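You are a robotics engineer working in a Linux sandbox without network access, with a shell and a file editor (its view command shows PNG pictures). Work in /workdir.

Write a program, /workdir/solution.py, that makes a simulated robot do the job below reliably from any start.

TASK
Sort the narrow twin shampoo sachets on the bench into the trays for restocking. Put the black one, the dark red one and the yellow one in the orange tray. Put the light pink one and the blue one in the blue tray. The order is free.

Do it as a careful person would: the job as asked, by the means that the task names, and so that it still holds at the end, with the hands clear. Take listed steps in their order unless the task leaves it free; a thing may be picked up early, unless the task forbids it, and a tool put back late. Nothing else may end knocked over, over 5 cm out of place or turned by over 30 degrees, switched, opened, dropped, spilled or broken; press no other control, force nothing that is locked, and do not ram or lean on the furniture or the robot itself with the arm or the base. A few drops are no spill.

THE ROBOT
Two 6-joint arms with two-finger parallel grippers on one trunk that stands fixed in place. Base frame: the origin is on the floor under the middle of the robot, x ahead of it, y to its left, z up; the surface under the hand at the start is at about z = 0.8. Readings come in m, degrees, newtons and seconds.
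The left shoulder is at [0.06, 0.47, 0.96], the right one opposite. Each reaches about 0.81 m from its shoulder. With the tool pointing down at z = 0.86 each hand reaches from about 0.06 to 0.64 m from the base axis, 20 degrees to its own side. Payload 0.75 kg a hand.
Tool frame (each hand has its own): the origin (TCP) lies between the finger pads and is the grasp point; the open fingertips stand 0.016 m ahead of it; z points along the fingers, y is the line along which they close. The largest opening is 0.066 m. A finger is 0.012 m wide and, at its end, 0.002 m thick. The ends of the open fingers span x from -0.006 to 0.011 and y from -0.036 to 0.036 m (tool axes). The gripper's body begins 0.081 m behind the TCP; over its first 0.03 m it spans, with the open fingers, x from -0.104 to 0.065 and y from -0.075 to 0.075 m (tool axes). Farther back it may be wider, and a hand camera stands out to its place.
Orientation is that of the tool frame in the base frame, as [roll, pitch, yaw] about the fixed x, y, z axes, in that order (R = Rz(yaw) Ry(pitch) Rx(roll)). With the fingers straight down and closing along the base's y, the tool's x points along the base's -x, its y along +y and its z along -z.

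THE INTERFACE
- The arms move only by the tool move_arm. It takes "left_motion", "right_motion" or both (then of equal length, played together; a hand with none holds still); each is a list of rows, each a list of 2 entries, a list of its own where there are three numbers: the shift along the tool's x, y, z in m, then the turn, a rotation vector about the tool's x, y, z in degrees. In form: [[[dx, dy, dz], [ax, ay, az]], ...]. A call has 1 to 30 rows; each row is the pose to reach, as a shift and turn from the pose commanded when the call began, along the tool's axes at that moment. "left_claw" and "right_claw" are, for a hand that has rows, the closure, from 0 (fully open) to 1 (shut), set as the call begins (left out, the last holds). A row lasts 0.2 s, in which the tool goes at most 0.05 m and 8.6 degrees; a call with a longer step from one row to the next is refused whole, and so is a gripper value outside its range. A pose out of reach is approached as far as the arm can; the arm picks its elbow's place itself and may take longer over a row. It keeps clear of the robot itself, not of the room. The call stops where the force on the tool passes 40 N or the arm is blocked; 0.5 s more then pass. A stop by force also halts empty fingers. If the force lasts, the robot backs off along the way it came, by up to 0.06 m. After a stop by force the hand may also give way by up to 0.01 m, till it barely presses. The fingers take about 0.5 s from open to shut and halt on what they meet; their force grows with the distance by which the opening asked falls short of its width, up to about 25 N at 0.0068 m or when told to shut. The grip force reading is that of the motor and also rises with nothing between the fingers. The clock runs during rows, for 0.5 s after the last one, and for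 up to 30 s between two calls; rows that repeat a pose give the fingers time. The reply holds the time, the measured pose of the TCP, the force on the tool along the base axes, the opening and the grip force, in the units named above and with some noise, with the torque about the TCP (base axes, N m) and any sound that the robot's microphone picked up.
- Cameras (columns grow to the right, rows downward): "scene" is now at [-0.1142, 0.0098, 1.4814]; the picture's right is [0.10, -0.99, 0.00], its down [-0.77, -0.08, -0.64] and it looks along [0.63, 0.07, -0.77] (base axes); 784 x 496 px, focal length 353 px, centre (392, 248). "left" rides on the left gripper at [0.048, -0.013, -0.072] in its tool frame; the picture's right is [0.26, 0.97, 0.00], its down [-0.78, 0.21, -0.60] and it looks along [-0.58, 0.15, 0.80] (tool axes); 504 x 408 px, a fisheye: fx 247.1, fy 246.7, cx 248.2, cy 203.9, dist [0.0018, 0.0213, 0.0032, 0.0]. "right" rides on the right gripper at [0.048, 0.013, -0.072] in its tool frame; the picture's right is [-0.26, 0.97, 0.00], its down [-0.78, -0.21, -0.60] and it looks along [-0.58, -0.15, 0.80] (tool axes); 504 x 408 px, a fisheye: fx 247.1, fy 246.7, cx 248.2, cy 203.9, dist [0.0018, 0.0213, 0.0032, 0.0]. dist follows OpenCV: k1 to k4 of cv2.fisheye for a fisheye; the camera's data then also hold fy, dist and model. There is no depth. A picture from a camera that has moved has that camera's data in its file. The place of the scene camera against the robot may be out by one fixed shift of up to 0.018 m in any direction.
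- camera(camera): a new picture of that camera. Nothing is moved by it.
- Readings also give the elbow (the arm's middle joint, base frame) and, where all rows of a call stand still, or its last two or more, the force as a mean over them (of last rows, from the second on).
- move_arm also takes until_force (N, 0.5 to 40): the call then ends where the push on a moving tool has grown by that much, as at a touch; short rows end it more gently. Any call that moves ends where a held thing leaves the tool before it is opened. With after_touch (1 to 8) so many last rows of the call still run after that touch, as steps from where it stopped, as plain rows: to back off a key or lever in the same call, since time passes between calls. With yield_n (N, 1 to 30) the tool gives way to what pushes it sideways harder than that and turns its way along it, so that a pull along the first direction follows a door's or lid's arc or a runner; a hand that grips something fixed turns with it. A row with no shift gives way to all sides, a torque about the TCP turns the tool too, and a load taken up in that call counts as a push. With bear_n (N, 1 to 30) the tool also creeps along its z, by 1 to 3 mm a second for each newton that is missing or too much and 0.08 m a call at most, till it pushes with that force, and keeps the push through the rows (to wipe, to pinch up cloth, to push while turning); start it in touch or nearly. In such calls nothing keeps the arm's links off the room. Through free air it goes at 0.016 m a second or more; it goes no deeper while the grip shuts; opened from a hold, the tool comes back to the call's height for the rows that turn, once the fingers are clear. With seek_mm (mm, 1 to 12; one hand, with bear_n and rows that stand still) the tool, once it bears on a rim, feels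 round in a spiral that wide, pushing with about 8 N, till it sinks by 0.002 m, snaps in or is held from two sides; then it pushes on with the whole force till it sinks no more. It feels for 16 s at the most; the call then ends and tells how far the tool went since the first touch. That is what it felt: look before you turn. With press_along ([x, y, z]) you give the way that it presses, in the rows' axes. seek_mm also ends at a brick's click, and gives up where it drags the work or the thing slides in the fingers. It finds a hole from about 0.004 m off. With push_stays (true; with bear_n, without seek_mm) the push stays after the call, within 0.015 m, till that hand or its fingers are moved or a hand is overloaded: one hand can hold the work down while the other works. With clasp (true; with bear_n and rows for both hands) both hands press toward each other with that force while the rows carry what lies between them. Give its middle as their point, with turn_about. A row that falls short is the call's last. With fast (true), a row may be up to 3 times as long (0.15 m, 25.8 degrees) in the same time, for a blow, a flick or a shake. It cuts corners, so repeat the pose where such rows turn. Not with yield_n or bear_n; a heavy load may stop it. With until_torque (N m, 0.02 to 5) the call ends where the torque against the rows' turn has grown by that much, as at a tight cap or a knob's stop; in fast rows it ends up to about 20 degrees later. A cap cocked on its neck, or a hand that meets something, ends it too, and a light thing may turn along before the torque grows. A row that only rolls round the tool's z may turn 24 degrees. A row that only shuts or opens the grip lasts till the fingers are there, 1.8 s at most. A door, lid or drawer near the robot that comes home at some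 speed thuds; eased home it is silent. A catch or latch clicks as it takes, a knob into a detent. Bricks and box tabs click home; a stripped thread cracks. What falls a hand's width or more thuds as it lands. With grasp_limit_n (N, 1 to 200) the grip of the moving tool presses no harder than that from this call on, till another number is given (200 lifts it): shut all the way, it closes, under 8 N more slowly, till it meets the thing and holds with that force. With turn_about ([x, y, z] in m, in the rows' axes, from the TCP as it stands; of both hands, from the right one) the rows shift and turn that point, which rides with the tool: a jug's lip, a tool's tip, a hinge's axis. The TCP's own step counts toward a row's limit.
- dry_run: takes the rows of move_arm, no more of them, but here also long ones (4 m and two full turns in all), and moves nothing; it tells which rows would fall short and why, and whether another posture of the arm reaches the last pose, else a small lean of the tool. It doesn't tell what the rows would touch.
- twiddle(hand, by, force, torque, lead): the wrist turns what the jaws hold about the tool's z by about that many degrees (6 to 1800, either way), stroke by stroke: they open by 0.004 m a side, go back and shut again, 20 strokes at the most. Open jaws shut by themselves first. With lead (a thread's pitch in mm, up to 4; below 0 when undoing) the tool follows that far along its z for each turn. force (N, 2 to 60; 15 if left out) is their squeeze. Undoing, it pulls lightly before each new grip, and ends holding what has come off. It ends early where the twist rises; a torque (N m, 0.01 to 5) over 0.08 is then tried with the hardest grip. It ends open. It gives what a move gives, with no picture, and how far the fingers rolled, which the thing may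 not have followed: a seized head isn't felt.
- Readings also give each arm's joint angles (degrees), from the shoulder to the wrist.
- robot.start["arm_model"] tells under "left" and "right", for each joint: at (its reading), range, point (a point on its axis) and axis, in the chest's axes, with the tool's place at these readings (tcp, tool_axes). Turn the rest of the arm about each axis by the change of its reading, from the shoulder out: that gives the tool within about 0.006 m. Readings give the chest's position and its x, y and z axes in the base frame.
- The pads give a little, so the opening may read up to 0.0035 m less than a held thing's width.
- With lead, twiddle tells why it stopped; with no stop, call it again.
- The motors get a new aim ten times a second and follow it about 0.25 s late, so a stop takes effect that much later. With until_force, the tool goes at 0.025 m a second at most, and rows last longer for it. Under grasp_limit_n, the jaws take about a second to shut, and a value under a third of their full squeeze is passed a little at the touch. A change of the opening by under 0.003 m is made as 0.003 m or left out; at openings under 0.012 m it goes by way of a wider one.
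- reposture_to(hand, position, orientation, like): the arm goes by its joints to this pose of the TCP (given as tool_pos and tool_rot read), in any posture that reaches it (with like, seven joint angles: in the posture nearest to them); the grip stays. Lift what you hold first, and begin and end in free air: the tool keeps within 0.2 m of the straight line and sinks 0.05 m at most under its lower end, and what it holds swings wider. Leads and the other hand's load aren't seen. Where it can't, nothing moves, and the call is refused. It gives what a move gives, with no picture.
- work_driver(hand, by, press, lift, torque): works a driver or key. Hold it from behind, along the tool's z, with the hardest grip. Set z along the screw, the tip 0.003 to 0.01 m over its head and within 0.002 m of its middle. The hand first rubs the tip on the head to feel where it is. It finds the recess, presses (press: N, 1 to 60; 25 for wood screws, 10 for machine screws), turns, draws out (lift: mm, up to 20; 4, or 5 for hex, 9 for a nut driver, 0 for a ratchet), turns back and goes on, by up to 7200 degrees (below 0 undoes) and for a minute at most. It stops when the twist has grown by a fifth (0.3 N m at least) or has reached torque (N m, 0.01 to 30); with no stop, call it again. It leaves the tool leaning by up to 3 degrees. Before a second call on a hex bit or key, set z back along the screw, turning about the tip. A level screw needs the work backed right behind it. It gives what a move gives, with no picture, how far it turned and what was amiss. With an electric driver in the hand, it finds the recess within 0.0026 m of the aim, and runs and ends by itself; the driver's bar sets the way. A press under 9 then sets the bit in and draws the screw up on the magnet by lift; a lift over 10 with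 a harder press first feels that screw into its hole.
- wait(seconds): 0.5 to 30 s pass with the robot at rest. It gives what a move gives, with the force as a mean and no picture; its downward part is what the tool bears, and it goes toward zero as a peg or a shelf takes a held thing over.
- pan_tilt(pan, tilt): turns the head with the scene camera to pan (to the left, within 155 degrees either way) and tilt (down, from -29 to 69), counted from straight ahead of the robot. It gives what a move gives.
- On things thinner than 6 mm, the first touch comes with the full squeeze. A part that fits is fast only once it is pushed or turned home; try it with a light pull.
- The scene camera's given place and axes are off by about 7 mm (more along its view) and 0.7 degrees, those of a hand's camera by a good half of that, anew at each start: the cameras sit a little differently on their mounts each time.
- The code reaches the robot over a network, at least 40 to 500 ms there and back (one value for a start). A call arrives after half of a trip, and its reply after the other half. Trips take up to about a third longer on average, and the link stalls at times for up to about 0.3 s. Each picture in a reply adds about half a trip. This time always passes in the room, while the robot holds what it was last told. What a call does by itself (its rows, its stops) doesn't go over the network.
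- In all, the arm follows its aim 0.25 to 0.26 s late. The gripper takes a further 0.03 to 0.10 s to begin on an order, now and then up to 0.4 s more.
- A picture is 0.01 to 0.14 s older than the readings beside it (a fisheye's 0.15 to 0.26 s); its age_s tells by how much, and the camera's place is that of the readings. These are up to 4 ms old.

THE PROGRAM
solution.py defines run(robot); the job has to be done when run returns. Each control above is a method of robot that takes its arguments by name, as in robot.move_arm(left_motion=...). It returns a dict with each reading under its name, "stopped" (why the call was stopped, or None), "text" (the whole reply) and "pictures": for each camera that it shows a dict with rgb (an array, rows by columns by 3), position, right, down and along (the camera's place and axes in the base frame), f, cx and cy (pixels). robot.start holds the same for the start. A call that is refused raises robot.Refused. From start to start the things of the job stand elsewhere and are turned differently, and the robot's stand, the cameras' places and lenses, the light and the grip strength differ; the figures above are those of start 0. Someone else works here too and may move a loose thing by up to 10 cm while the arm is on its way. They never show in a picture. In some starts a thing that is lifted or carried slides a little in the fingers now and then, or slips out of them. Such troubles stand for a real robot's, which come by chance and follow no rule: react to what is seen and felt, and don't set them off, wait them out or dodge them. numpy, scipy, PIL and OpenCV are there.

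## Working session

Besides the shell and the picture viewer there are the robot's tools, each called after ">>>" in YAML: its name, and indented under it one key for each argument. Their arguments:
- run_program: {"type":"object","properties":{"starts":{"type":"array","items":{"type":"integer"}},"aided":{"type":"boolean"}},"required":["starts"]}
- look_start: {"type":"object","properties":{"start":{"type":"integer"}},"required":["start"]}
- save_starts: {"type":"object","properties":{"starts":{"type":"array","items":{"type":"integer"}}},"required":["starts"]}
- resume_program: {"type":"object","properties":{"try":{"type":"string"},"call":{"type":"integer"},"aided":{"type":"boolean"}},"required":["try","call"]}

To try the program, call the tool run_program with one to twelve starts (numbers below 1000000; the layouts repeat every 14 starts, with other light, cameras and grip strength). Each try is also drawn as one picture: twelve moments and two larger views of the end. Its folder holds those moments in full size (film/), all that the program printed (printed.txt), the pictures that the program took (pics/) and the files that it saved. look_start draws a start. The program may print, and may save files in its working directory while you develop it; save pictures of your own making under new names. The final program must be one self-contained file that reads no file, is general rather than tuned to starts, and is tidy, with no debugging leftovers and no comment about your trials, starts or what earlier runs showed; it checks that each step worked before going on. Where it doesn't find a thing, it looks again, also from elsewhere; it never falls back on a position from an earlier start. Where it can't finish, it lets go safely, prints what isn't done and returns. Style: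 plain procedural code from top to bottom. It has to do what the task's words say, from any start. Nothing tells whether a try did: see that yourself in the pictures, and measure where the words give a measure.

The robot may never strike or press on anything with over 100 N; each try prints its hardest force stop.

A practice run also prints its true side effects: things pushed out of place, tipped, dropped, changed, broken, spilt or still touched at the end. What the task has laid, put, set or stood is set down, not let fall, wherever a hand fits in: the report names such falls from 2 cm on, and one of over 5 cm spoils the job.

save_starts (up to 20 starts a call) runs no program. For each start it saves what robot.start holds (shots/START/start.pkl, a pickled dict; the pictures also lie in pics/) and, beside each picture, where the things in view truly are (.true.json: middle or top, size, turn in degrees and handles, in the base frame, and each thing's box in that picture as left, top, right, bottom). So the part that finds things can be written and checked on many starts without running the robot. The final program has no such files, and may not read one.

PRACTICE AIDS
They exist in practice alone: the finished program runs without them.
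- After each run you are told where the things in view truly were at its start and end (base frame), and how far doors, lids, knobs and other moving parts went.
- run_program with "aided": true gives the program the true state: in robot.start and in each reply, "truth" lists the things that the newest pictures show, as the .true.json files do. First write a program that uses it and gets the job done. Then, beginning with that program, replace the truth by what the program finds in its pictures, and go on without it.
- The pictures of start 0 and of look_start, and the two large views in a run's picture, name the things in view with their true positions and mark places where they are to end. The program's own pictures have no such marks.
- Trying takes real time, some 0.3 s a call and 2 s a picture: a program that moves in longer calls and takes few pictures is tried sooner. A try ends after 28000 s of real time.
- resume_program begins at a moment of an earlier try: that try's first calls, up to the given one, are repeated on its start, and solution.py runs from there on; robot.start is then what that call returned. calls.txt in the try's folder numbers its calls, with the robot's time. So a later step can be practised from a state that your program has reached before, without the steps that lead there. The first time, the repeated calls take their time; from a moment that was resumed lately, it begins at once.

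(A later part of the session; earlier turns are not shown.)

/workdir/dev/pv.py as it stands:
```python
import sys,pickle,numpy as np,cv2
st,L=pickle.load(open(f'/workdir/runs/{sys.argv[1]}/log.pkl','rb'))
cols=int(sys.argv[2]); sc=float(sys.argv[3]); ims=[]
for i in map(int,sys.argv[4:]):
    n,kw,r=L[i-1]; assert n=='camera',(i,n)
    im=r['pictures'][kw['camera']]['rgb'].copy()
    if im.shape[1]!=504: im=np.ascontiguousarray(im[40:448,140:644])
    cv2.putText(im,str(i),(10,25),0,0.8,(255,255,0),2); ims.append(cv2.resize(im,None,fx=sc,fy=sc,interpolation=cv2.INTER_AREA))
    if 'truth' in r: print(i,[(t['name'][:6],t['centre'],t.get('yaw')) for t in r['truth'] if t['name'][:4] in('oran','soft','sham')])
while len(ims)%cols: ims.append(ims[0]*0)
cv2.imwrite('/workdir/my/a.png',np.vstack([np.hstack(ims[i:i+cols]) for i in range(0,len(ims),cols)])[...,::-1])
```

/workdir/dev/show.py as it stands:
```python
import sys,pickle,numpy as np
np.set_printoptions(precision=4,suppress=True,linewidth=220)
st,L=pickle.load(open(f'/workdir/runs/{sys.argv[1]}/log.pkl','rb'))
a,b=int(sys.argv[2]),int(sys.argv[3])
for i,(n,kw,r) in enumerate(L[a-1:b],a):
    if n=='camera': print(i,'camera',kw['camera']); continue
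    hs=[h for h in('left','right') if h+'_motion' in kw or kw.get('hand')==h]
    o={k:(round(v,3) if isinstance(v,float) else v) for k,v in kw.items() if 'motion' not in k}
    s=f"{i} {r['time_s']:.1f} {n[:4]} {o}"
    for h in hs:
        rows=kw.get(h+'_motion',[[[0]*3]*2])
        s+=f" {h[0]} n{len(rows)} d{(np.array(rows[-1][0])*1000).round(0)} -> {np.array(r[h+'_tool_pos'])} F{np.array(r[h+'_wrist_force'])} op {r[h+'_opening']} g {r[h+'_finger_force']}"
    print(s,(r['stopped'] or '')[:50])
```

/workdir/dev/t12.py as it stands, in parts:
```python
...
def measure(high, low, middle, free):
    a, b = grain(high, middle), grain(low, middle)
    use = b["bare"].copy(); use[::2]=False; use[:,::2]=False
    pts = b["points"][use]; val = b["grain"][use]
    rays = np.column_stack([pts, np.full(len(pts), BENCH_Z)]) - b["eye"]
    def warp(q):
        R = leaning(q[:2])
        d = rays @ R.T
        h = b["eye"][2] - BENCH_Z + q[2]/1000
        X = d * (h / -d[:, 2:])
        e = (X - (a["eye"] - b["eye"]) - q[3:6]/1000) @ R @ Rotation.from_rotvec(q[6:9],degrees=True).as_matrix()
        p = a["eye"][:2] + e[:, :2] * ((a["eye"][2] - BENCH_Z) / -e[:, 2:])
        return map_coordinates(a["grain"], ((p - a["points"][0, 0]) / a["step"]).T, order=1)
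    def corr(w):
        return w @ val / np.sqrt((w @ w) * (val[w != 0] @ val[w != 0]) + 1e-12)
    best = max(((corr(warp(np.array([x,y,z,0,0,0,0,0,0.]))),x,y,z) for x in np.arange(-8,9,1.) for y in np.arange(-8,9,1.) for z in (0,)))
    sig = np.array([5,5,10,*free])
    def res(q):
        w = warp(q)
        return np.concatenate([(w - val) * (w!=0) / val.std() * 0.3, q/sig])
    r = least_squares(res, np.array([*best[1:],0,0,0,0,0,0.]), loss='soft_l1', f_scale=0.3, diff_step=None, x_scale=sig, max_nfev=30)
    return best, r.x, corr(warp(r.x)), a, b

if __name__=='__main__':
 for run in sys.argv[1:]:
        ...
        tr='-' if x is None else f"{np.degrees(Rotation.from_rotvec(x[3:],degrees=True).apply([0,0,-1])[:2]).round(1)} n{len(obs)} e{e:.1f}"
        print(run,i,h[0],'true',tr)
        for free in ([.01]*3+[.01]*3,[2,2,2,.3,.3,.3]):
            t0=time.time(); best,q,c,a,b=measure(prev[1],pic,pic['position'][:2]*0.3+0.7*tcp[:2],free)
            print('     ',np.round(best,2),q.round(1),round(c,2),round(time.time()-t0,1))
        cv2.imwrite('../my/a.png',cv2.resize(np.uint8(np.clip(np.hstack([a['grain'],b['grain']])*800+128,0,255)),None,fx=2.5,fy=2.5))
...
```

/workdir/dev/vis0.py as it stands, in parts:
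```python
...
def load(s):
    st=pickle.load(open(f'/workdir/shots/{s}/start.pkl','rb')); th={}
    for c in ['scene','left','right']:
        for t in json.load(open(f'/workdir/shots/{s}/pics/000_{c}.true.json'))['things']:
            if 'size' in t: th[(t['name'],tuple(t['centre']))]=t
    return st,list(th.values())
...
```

```bash
cd /workdir/dev; python3 - <<'EOF'
s=open('t12.py').read()
a=s.index("    def res(q):"); b=s.index("if __name__")
s=s[:a]+'''    q=np.array([*best[1:],0,0,0,0,0,0.])
    for it in range(8):
        w=warp(q); J=np.column_stack([warp(q+0.05*e)-warp(q-0.05*e) for e in np.eye(9)])/0.1
        r=val-w; W=(w!=0)/(1+(r/(0.5*val.std()))**2)*(WT/val.std())**2
        q=q+np.linalg.solve(J.T@(J*W[:,None])+np.diag(1/sig**2),J.T@(W*r)-q/sig**2)
    return best, q, corr(warp(q)), a, b

WT=0.5
'''+s[b:]
s=s.replace("for free in ([.01]*3+[.01]*3,[2,2,2,.3,.3,.3]):","for free in ([1,1,1,.3,.3,.3],[3,3,3,1,1,1]):")
open('t12.py','w').write(s)
EOF
python3 t12.py 009_start1 009_start2 009_start6 009_start7 008_start0
```

```text
009_start1 14 r true [1.3 2.3] n3 e1.2
      [0.94 1.   3.   0.  ] [ 1.6  2.1  0.5 -0.   0.2  0.   0.1  0.   0.3] 0.95 0.2
      [0.94 1.   3.   0.  ] [ 1.5  1.8  0.4  0.3  0.6 -0.1  0.1  0.1  0.3] 0.95 0.2
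009_start1 56 r true [1.  2.6] n4 e1.2
      [0.9 0.  4.  0. ] [ 1.   3.5  0.4 -0.2  0.1 -0.   0.   0.1  0.1] 0.91 0.1
      [0.9 0.  4.  0. ] [ 1.   3.4  0.4  0.2 -0.4 -0.   0.1  0.3  0.2] 0.91 0.1
009_start1 93 r true [2.  0.5] n4 e2.2
      [0.93 0.   3.   0.  ] [ 0.6  2.3 -0.8 -0.3  0.3  0.   0.1  0.1  0.1] 0.93 0.1
      [0.93 0.   3.   0.  ] [ 0.7  2.1 -0.6 -0.3  0.3  0.1  0.2  0.2  0.2] 0.93 0.1
009_start1 144 l true [ 4.6 -0.2] n2 e0.9
      [0.97 0.   1.   0.  ] [ 0.   0.2  1.6  0.1  0.1 -0.   0.  -0.   0. ] 0.97 0.2
      [0.97 0.   1.   0.  ] [-0.2  0.2  1.6  0.9  0.1 -0.2  0.1  0.1  0. ] 0.97 0.2
009_start1 183 l true [-0.6  0.3] n3 e0.9
      [0.95 0.   0.   0.  ] [-0.1  0.3  1.5 -0.   0.1 -0.   0.1 -0.1  0. ] 0.96 0.2
      [0.95 0.   0.   0.  ] [ 0.   0.4  1.2 -0.4  0.1 -0.2  0.1 -0.1  0. ] 0.96 0.2
009_start1 221 l true [0.3 0.2] n2 e1.2
      [0.91 1.   1.   0.  ] [ 0.1  0.8  1.   0.2 -0.  -0.  -0.  -0.1 -0.1] 0.93 0.2
      [0.91 1.   1.   0.  ] [-0.1  1.1  1.5  0.5  0.2 -0.3 -0.1 -0.1 -0.3] 0.93 0.2
009_start2 15 l true [-0.8 -4.2] n3 e0.9
      [ 0.94  0.   -4.    0.  ] [-0.2 -3.3  0.7  0.2 -0.1 -0.  -0.1 -0.1 -0.5] 0.96 0.1
      [ 0.94  0.   -4.    0.  ] [-0.4 -2.8  1.2  0.6 -0.7 -0.2 -0.1 -0.  -0.7] 0.96 0.1
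009_start2 52 l true [-2.4 -2.3] n2 e0.7
      [ 0.88 -3.   -1.    0.  ] [-2.  -2.   4.  -0.4  0.  -0.1  0.1  0.3 -0.4] 0.97 0.2
      [ 0.88 -3.   -1.    0.  ] [-1.7 -1.6  2.7 -0.6 -0.2 -0.4  0.   0.4 -0.6] 0.97 0.2
009_start2 94 r true [-1.9  1.2] n4 e0.8
      [ 0.84 -4.    5.    0.  ] [-2.1  1.4  7.7 -0.1 -0.1 -0.2 -0.1  0.1  0.2] 0.96 0.1
      [ 0.84 -4.    5.    0.  ] [-2.   0.9  5.7 -0.3 -0.2 -0.7 -0.   0.2  0.4] 0.96 0.2
009_start2 133 r true [ 0.1 -0.3] n2 e0.7
      [ 0.88 -1.    1.    0.  ] [-1.2  1.9  3.7  0.1  0.1 -0.   0.1 -0.   0.3] 0.93 0.2
      [ 0.88 -1.    1.    0.  ] [-1.4  1.8  2.6  0.8  0.  -0.4  0.2  0.1  0.4] 0.93 0.2
009_start2 173 r true [-2.3  2.1] n2 e0.6
      [ 0.9 -3.   2.   0. ] [-2.2  2.1 -0.  -0.   0.1 -0.1  0.1  0.   0.3] 0.92 0.2
      [ 0.9 -3.   2.   0. ] [-2.2  1.5  0.2  0.4  1.  -0.2 -0.1  0.2  0.4] 0.92 0.2
009_start2 207 l true [-2.8 -1. ] n2 e0.4
      [ 0.83 -4.   -2.    0.  ] [-3.  -2.7  5.7 -0.4  0.5 -0.1  0.2  0.2 -0.4] 0.93 0.1
      [ 0.83 -4.   -2.    0.  ] [-2.5 -1.9  3.2 -0.6  0.1 -0.5  0.3  0.4 -0.6] 0.94 0.2
009_start6 11 l true [-0.8 -5.8] n2 e0.9
      [ 0.91  0.   -3.    0.  ] [ 0.4 -3.7  3.6 -0.1 -0.1  0.  -0.1  0.1 -0.4] 0.97 0.2
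      [ 0.91  0.   -3.    0.  ] [ 0.5 -3.3  1.6 -0.3 -0.4 -0.4 -0.1  0.1 -0.6] 0.98 0.2
009_start6 48 l true [-1.7 -3.3] n4 e1.2
      [ 0.92 -3.   -5.    0.  ] [-1.3 -3.6  2.1 -0.7 -0.3 -0.1 -0.1  0.2 -0.4] 0.97 0.2
      [ 0.92 -3.   -5.    0.  ] [-0.9 -2.8  0.9 -0.9 -0.7 -0.2 -0.1  0.3 -0.7] 0.97 0.2
009_start6 87 l true [-1.3 -4.2] n2 e1.2
      [ 0.93 -3.   -5.    0.  ] [-1.5 -3.6 -0.6 -0.3  0.1 -0.1  0.1  0.2 -0.4] 0.95 0.2
      [ 0.93 -3.   -5.    0.  ] [-1.5 -2.9  0.3 -0.  -0.4  0.   0.1  0.2 -0.7] 0.95 0.2
009_start6 126 r true -
      [ 0.93  1.   -1.    0.  ] [ 0.7 -1.3 -1.2  0.1 -0.1  0.  -0.1 -0.  -0.3] 0.95 0.2
      [ 0.93  1.   -1.    0.  ] [ 0.7 -1.1 -0.5 -0.1 -0.5  0.  -0.  -0.1 -0.4] 0.95 0.2
009_start6 164 r true -
      [ 0.93  2.   -1.    0.  ] [ 1.1 -1.3 -1.9  0.3 -0.1  0.  -0.  -0.1 -0.2] 0.96 0.2
      [ 0.93  2.   -1.    0.  ] [ 1.1 -1.  -0.5  0.1 -0.2  0.1 -0.1 -0.2 -0.3] 0.96 0.1
009_start7 11 r true [-5.5 -0.5] n3 e1.5
      [ 0.89 -5.   -1.    0.  ] [-4.1 -0.2  5.4 -0.2  0.4 -0.1  0.   0.1  0.5] 0.94 0.2
      [ 0.89 -5.   -1.    0.  ] [-3.8 -0.4  4.  -0.4  0.4 -0.5  0.1  0.1  0.5] 0.94 0.1
009_start7 55 r true [-4.1 -3.4] n2 e0.8
      [ 0.92 -5.   -1.    0.  ] [-4.5 -1.3  2.9 -0.2 -0.3 -0.1 -0.1  0.1  0.4] 0.95 0.1
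      [ 0.92 -5.   -1.    0.  ] [-3.9 -1.9  0.8 -1.3 -0.6 -0.2  0.   0.   0.6] 0.95 0.1
009_start7 104 r true [-3.9  0. ] n2 e1.1
      [ 0.86 -4.    0.    0.  ] [-3.8  0.6  1.3 -0.2  0.3 -0.   0.1  0.1  0.4] 0.87 0.2
      [ 0.86 -4.    0.    0.  ] [-3.9  0.7  1.4 -0.2  0.6 -0.4  0.   0.2  0.6] 0.87 0.2
009_start7 141 l true [-1.2 -1.7] n4 e1.2
      [ 0.95 -2.   -3.    0.  ] [-1.  -1.   2.1 -0.4  0.1 -0.1  0.1  0.2 -0.2] 0.98 0.2
      [ 0.95 -2.   -3.    0.  ] [-0.9 -1.   1.7 -0.3  0.1 -0.3  0.1  0.2 -0.2] 0.98 0.1
009_start7 169 r true [-3.5 -2. ] n3 e1.0
      [ 0.9 -4.  -1.   0. ] [-3.7 -1.6  1.6 -0.4 -0.2 -0.  -0.1  0.1  0.4] 0.95 0.2
      [ 0.9 -4.  -1.   0. ] [-3.5 -1.9  0.9 -1.3 -0.3 -0.1 -0.1  0.   0.5] 0.95 0.2
009_start7 208 l true [-1.7 -1.8] n3 e0.8
      [0.96 0.   0.   0.  ] [-0.4 -0.7  2.   0.4  0.  -0.1  0.  -0.   0.2] 0.96 0.2
      [0.96 0.   0.   0.  ] [-0.6 -0.8  1.6  0.7 -0.1 -0.3  0.  -0.   0.2] 0.96 0.2
009_start7 236 r true -
      [ 0.94 -5.    3.    0.  ] [-3.9 -0.5  3.5 -0.3 -0.  -0.1 -0.   0.1  0.4] 0.97 0.1
      [ 0.94 -5.    3.    0.  ] [-3.5 -0.9  2.7 -1.   0.1 -0.5 -0.1  0.1  0.4] 0.97 0.2
008_start0 11 l true [3.9 1.7] n3 e0.6
      [0.53 7.   8.   0.  ] [ 8.2  6.3 -6.5 -0.9  0.   0.3  0.1  0.5  0.2] 0.58 0.2
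      [0.53 7.   8.   0.  ] [ 8.9  5.8 -6.8 -1.2  0.2  1.9  0.1  0.7  0.2] 0.6 0.2
008_start0 53 l true [2.5 3.7] n2 e1.0
      [ 0.8  5.  -1.   0. ] [ 3.9  1.2 -3.4  0.2  0.4  0.1  0.2 -0.3  0.7] 0.94 0.2
      [ 0.8  5.  -1.   0. ] [ 3.6  0.6 -2.2  1.2  1.2 -0.   0.1 -0.2  0.9] 0.94 0.2
008_start0 103 l true -
      [0.84 4.   1.   0.  ] [ 3.3  2.9 -3.9  0.3  0.7  0.   0.4 -0.1  0.7] 0.96 0.2
      [0.84 4.   1.   0.  ] [ 2.8  2.2 -0.8  1.4  1.5  0.4  0.4 -0.   1. ] 0.96 0.2
008_start0 136 l true -
      [0.89 1.   5.   0.  ] [ 2.   5.3 -2.5  0.1  0.3  0.1  0.1  0.   0.6] 0.95 0.2
      [0.89 1.   5.   0.  ] [ 2.1  4.9 -1.8 -0.2  0.7  0.3  0.2 -0.   0.7] 0.95 0.2
008_start0 170 r true [1.6 0.7] n4 e1.5
      [0.9 2.  2.  0. ] [ 1.7  1.4 -1.9  0.2  0.2  0.1 -0.1 -0.  -0.1] 0.92 0.1
      [0.9 2.  2.  0. ] [ 1.6  1.4 -0.3  0.5  0.2  1.  -0.1  0.  -0.2] 0.92 0.1
008_start0 203 r true -
      [0.9 2.  2.  0. ] [ 1.6  0.6 -3.2 -0.1 -0.   0.1 -0.   0.  -0.1] 0.92 0.1
      [0.9 2.  2.  0. ] [ 1.7  0.9 -3.1  0.2  0.   0.4 -0.   0.2 -0.2] 0.92 0.1
008_start0 253 r true -
      [0.88 2.   2.   0.  ] [ 1.7  0.4 -1.1  0.1  0.   0.   0.  -0.1 -0.2] 0.91 0.2
      [0.88 2.   2.   0.  ] [ 1.5  0.8 -0.2  0.5  0.1  0.  -0.1 -0.1 -0.3] 0.91 0.2
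```

```bash
cd /workdir/dev; python3 show.py 009_start1 238 260; python3 - <<'EOF'
import pickle,glob,numpy as np
for f in sorted(glob.glob('../runs/00[89]*/log.pkl')):
    st,L=pickle.load(open(f,'rb'))
    ops=[(r[h+'_opening']) for n,kw,r in L if n!='camera' for h in('left','right') if r[h+'_opening']<0.01]
    F=[np.linalg.norm(r[h+'_wrist_force']) for n,kw,r in L if n!='camera' for h in('left','right')]
    print(f,dict(zip(*[a.tolist() for a in np.unique(ops,return_counts=True)])),np.sort(F)[-6:].round(0))
EOF
```

```text
238 346.2 move {} l n6 d[  -3.   -0. -133.] -> [0.27   0.1491 0.9353] F[  0.2   1.3 -10.2] op 0.002 g 16.1 
239 347.4 move {} l n2 d[ -4.  -1. -15.] -> [0.2724 0.1458 0.9505] F[  0.8   1.3 -11. ] op 0.002 g 16.0 
240 350.5 move {} l n12 d[-86. 300. -18.] -> [0.5688 0.2271 0.9833] F[-25.5  10.7  -8.2] op 0.002 g 16.3 
241 351.7 move {} l n2 d[ 4.  2. 14.] -> [0.5735 0.2293 0.9706] F[-24.8  10.9  -7. ] op 0.002 g 16.6 
242 camera left
243 353.6 move {} l n4 d[-54.   0.  63.] -> [0.6034 0.1717 0.9201] F[-30.9  17.6  -5.3] op 0.002 g 16.1 
244 camera left
245 355.1 move {} l n2 d[ 4. -4. -2.] -> [0.5983 0.1734 0.8961] F[ 32.6 -18.1   1.1] op 0.002 g 15.9 
246 356.2 move {} l n2 d[ 1.  0. -0.] -> [0.5984 0.1735 0.8956] F[ 32.8 -18.5   0.9] op 0.002 g 16.0 
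247 357.5 move {} l n3 d[ 7. -5. 16.] -> [0.5965 0.1777 0.9036] F[-29.1  15.6  -4.7] op 0.002 g 16.1 
248 359.8 move {} l n8 d[ 6. -7. 55.] -> [0.5986 0.176  0.8499] F[-19.6  10.7   1.7] op 0.002 g 15.9 
249 camera left
250 361.4 move {'left_claw': 0.182, 'grasp_limit_n': 15} l n1 d[0 0 0] -> [0.5995 0.1755 0.8496] F[-24.5  13.3  -1.1] op 0.0534 g 0.2 
251 camera left
252 363.2 move {} l n4 d[-15.   9. -68.] -> [0.6022 0.1715 0.8937] F[ 31.  -16.8   0.2] op 0.0534 g 0.1 
253 364.4 move {} l n2 d[ -6.   4. -25.] -> [0.6017 0.1699 0.9153] F[ 0.5 -1.3 -7.6] op 0.0534 g 0.1 
254 365.6 move {'left_claw': 0.0, 'grasp_limit_n': 15} l n1 d[0 0 0] -> [0.6026 0.169  0.9206] F[12.1 -7.8  3.9] op 0.0659 g 0.1 stopped in row 1 (left hand): the force on the too
255 367.1 move {} l n4 d[ 58.  -3. -66.] -> [0.5666 0.2292 0.9572] F[ 28.1 -13.6   2.6] op 0.0659 g 0.0 
256 368.2 move {} l n2 d[ -0.   1. -14.] -> [0.5642 0.2315 0.9683] F[ 8.  -4.  -4.4] op 0.0659 g 0.0 
257 camera left
258 372.6 move {} l n16 d[ 315. -222. -230.] -> [0.2172 0.4751 1.1359] F[ 9.2 -1.   6.9] op 0.0659 g 0.0 
259 373.8 pan_ {'pan': 0, 'tilt': 48} 
260 camera scene
../runs/008_start0/log.pkl {0.0018: 3, 0.002: 34, 0.0022: 1} [32. 32. 32. 33. 35. 35.]
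../runs/009_start1/log.pkl {0.0: 2, 0.0008: 1, 0.0016: 8, 0.002: 44, 0.0023: 1} [36. 37. 37. 37. 38. 40.]
../runs/009_start2/log.pkl {0.0016: 1, 0.0019: 59} [33. 34. 35. 35. 35. 36.]
../runs/009_start6/log.pkl {0.0014: 1, 0.0015: 2, 0.0017: 1, 0.0019: 47} [35. 35. 35. 36. 37. 39.]
../runs/009_start7/log.pkl {0.0: 1, 0.0015: 1, 0.0019: 54, 0.0041: 1} [32. 32. 33. 33. 34. 34.]
```

```bash
cd /workdir/dev; python3 pv.py 009_start1 4 0.7 30 32 37 39 44 160 162 174 242 244 251 257 >/dev/null
```

```text
(no output)
```

View /workdir/my/a.png

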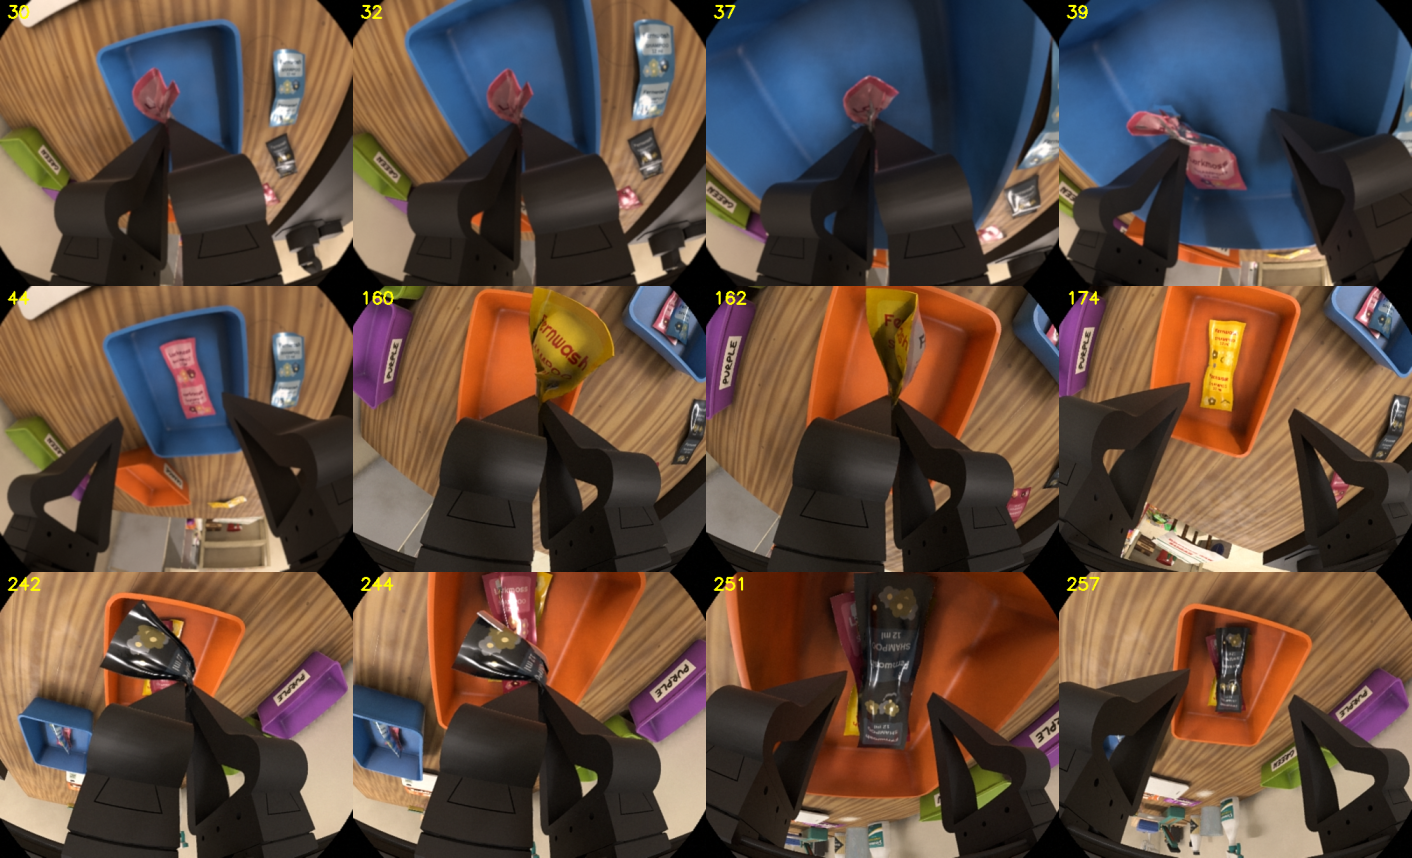

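```bash
cd /workdir/dev; python3 - <<'EOF'
s=open('t12.py').read()
s=s.replace("for free in ([1,1,1,.3,.3,.3],[3,3,3,1,1,1]):","for free in ([2,2,2,.5,.5,.5],[.001,.001,.001,.001,.001,1],[.001,.001,.001,.5,.5,.5]):")
s=s.replace("for z in (0,)","for z in (-6,0,6)").replace("print('     ',np.round(best,2),q.round(1),round(c,2),round(time.time()-t0,1))","print('   ',q[:3].round(1),round(c,2),end='')").replace("print(run,i,h[0],'true',tr)","print('\\n',run,i,h[0],'true %-22s'%tr,end='')")
open('t12.py','w').write(s)
EOF
python3 t12.py 009_start1 009_start2 009_start6 009_start7 008_start0
```

```text
 009_start1 14 r true [1.3 2.3] n3 e1.2         [1.6 1.9 0.2] 0.95    [1.5 1.9 1.1] 0.95    [1.6 2.  0.6] 0.95
 009_start1 56 r true [1.  2.6] n4 e1.2         [1.1 3.4 0.3] 0.91    [0.4 3.2 1. ] 0.91    [1.  3.4 0.5] 0.91
 009_start1 93 r true [2.  0.5] n4 e2.2         [ 0.7  2.2 -0.7] 0.93    [0.  2.4 0.1] 0.93    [ 0.6  2.3 -0.8] 0.93
 009_start1 144 l true [ 4.6 -0.2] n2 e0.9       [-0.1  0.1  1.6] 0.97    [0.1 0.2 1.4] 0.97    [0.1 0.2 1.6] 0.97
 009_start1 183 l true [-0.6  0.3] n3 e0.9       [-0.   0.3  1.5] 0.96    [0.  0.2 0.9] 0.96    [-0.1  0.4  1.7] 0.96
 009_start1 221 l true [0.3 0.2] n2 e1.2         [0.  0.9 1.4] 0.93    [ 0.5  1.  -0.7] 0.93    [0.1 0.9 1.5] 0.93
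 009_start2 15 l true [-0.8 -4.2] n3 e0.9       [-0.3 -3.   1.2] 0.96    [ 0.  -3.2 -0.4] 0.96    [-0.1 -3.1  0.8] 0.96
 009_start2 52 l true [-2.4 -2.3] n2 e0.7       [-1.6 -1.7  2.9] 0.97    [-3.5 -2.3  6.3] 0.96    [-1.9 -1.8  3.5] 0.97
 009_start2 94 r true [-1.9  1.2] n4 e0.8       [-2.1  1.1  7. ] 0.96    [-2.4  0.8  9.1] 0.96    [-2.2  1.1  7.8] 0.96
 009_start2 133 r true [ 0.1 -0.3] n2 e0.7       [-1.2  1.9  3. ] 0.93    [-1.1  1.9  3.8] 0.93    [-1.1  2.   3.4] 0.93
 009_start2 173 r true [-2.3  2.1] n2 e0.6       [-2.1  1.8  0.2] 0.92    [-2.4  1.7  0.3] 0.92    [-2.1  1.9  0.2] 0.92
 009_start2 207 l true [-2.8 -1. ] n2 e0.4       [-2.6 -2.3  4.1] 0.94    [-4.2 -2.2  7.7] 0.93    [-2.9 -2.1  4.9] 0.94
 009_start6 11 l true [-0.8 -5.8] n2 e0.9       [ 0.4 -3.4  3.3] 0.98    [ 0.2 -3.7  4.5] 0.97    [ 0.4 -3.6  2.9] 0.98
 009_start6 48 l true [-1.7 -3.3] n4 e1.2       [-1.  -3.1  1.3] 0.98    [-2.4 -2.9  6.1] 0.97    [-1.9 -3.1  4. ] 0.97
 009_start6 87 l true [-1.3 -4.2] n2 e1.2       [-1.5 -3.3 -0.1] 0.95    [-2.1 -2.8  2.2] 0.95    [-1.5 -3.3 -0.1] 0.95
 009_start6 126 r true -                         [ 0.6 -1.2 -0.8] 0.95    [ 0.8 -1.4 -1.9] 0.95    [ 0.7 -1.3 -0.9] 0.95
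 009_start6 164 r true -                         [ 1.  -1.1 -1.1] 0.96    [ 1.7 -0.9 -3.8] 0.96    [ 1.2 -1.2 -1.3] 0.96
 009_start7 11 r true [-5.5 -0.5] n3 e1.5       [-3.5  0.3  4.6] 0.95    [-4.6  0.3  7.3] 0.94    [-3.8  0.6  5.5] 0.95
 009_start7 55 r true [-4.1 -3.4] n2 e0.8       [-4.2 -1.7  1.6] 0.95    [-5.  -2.1  2.7] 0.94    [-4.5 -1.8  2.2] 0.95
 009_start7 104 r true [-3.9  0. ] n2 e1.1       [-3.8  0.6  1.4] 0.87    [-4.5  1.   0.3] 0.87    [-4.   0.8  1.6] 0.87
 009_start7 141 l true [-1.2 -1.7] n4 e1.2       [-0.9 -1.   1.9] 0.98    [-2.  -0.7  3. ] 0.97    [-1.  -1.   2.1] 0.98
 009_start7 169 r true [-3.5 -2. ] n3 e1.0       [-3.6 -1.8  1.1] 0.95    [-4.6 -2.   2.1] 0.95    [-3.9 -1.9  1.2] 0.95
 009_start7 208 l true [-1.7 -1.8] n3 e0.8       [-0.7 -0.7  2.3] 0.96    [-0.  -0.8  1.7] 0.96    [-0.3 -0.7  2.5] 0.96
 009_start7 236 r true -                         [-3.7 -0.8  3.1] 0.97    [-4.5 -0.5  4.7] 0.97    [-3.9 -0.7  3.5] 0.97
 008_start0 11 l true [3.9 1.7] n3 e0.6         [ 4.5  1.4 -7.1] 0.92    [  5.4   1.  -11.4] 0.92    [ 5.   1.2 -8.5] 0.92
 008_start0 53 l true [2.5 3.7] n2 e1.0         [ 3.4  1.9 -4.2] 0.96    [ 4.5  1.6 -8.1] 0.93    [ 4.1  2.4 -4.9] 0.95
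 008_start0 103 l true -                         [ 3.   2.8 -2. ] 0.96    [ 3.6  2.6 -5.7] 0.95    [ 3.3  3.1 -2.8] 0.96
 008_start0 136 l true -                         [ 2.   5.  -1.9] 0.95    [ 2.   5.4 -2.6] 0.95    [ 2.1  5.4 -2.5] 0.95
 008_start0 170 r true [1.6 0.7] n4 e1.5         [ 1.6  1.4 -1. ] 0.92    [ 1.9  1.6 -2.4] 0.92    [ 1.7  1.5 -2. ] 0.92
 008_start0 203 r true -                         [ 1.7  0.7 -3.3] 0.92    [ 1.5  0.8 -2.6] 0.92    [ 1.6  0.6 -3.5] 0.92
 008_start0 253 r true -                         [ 1.7  0.5 -1.3] 0.91    [ 2.   0.1 -2.8] 0.91    [ 1.8 -0.2 -2.1] 0.91
```

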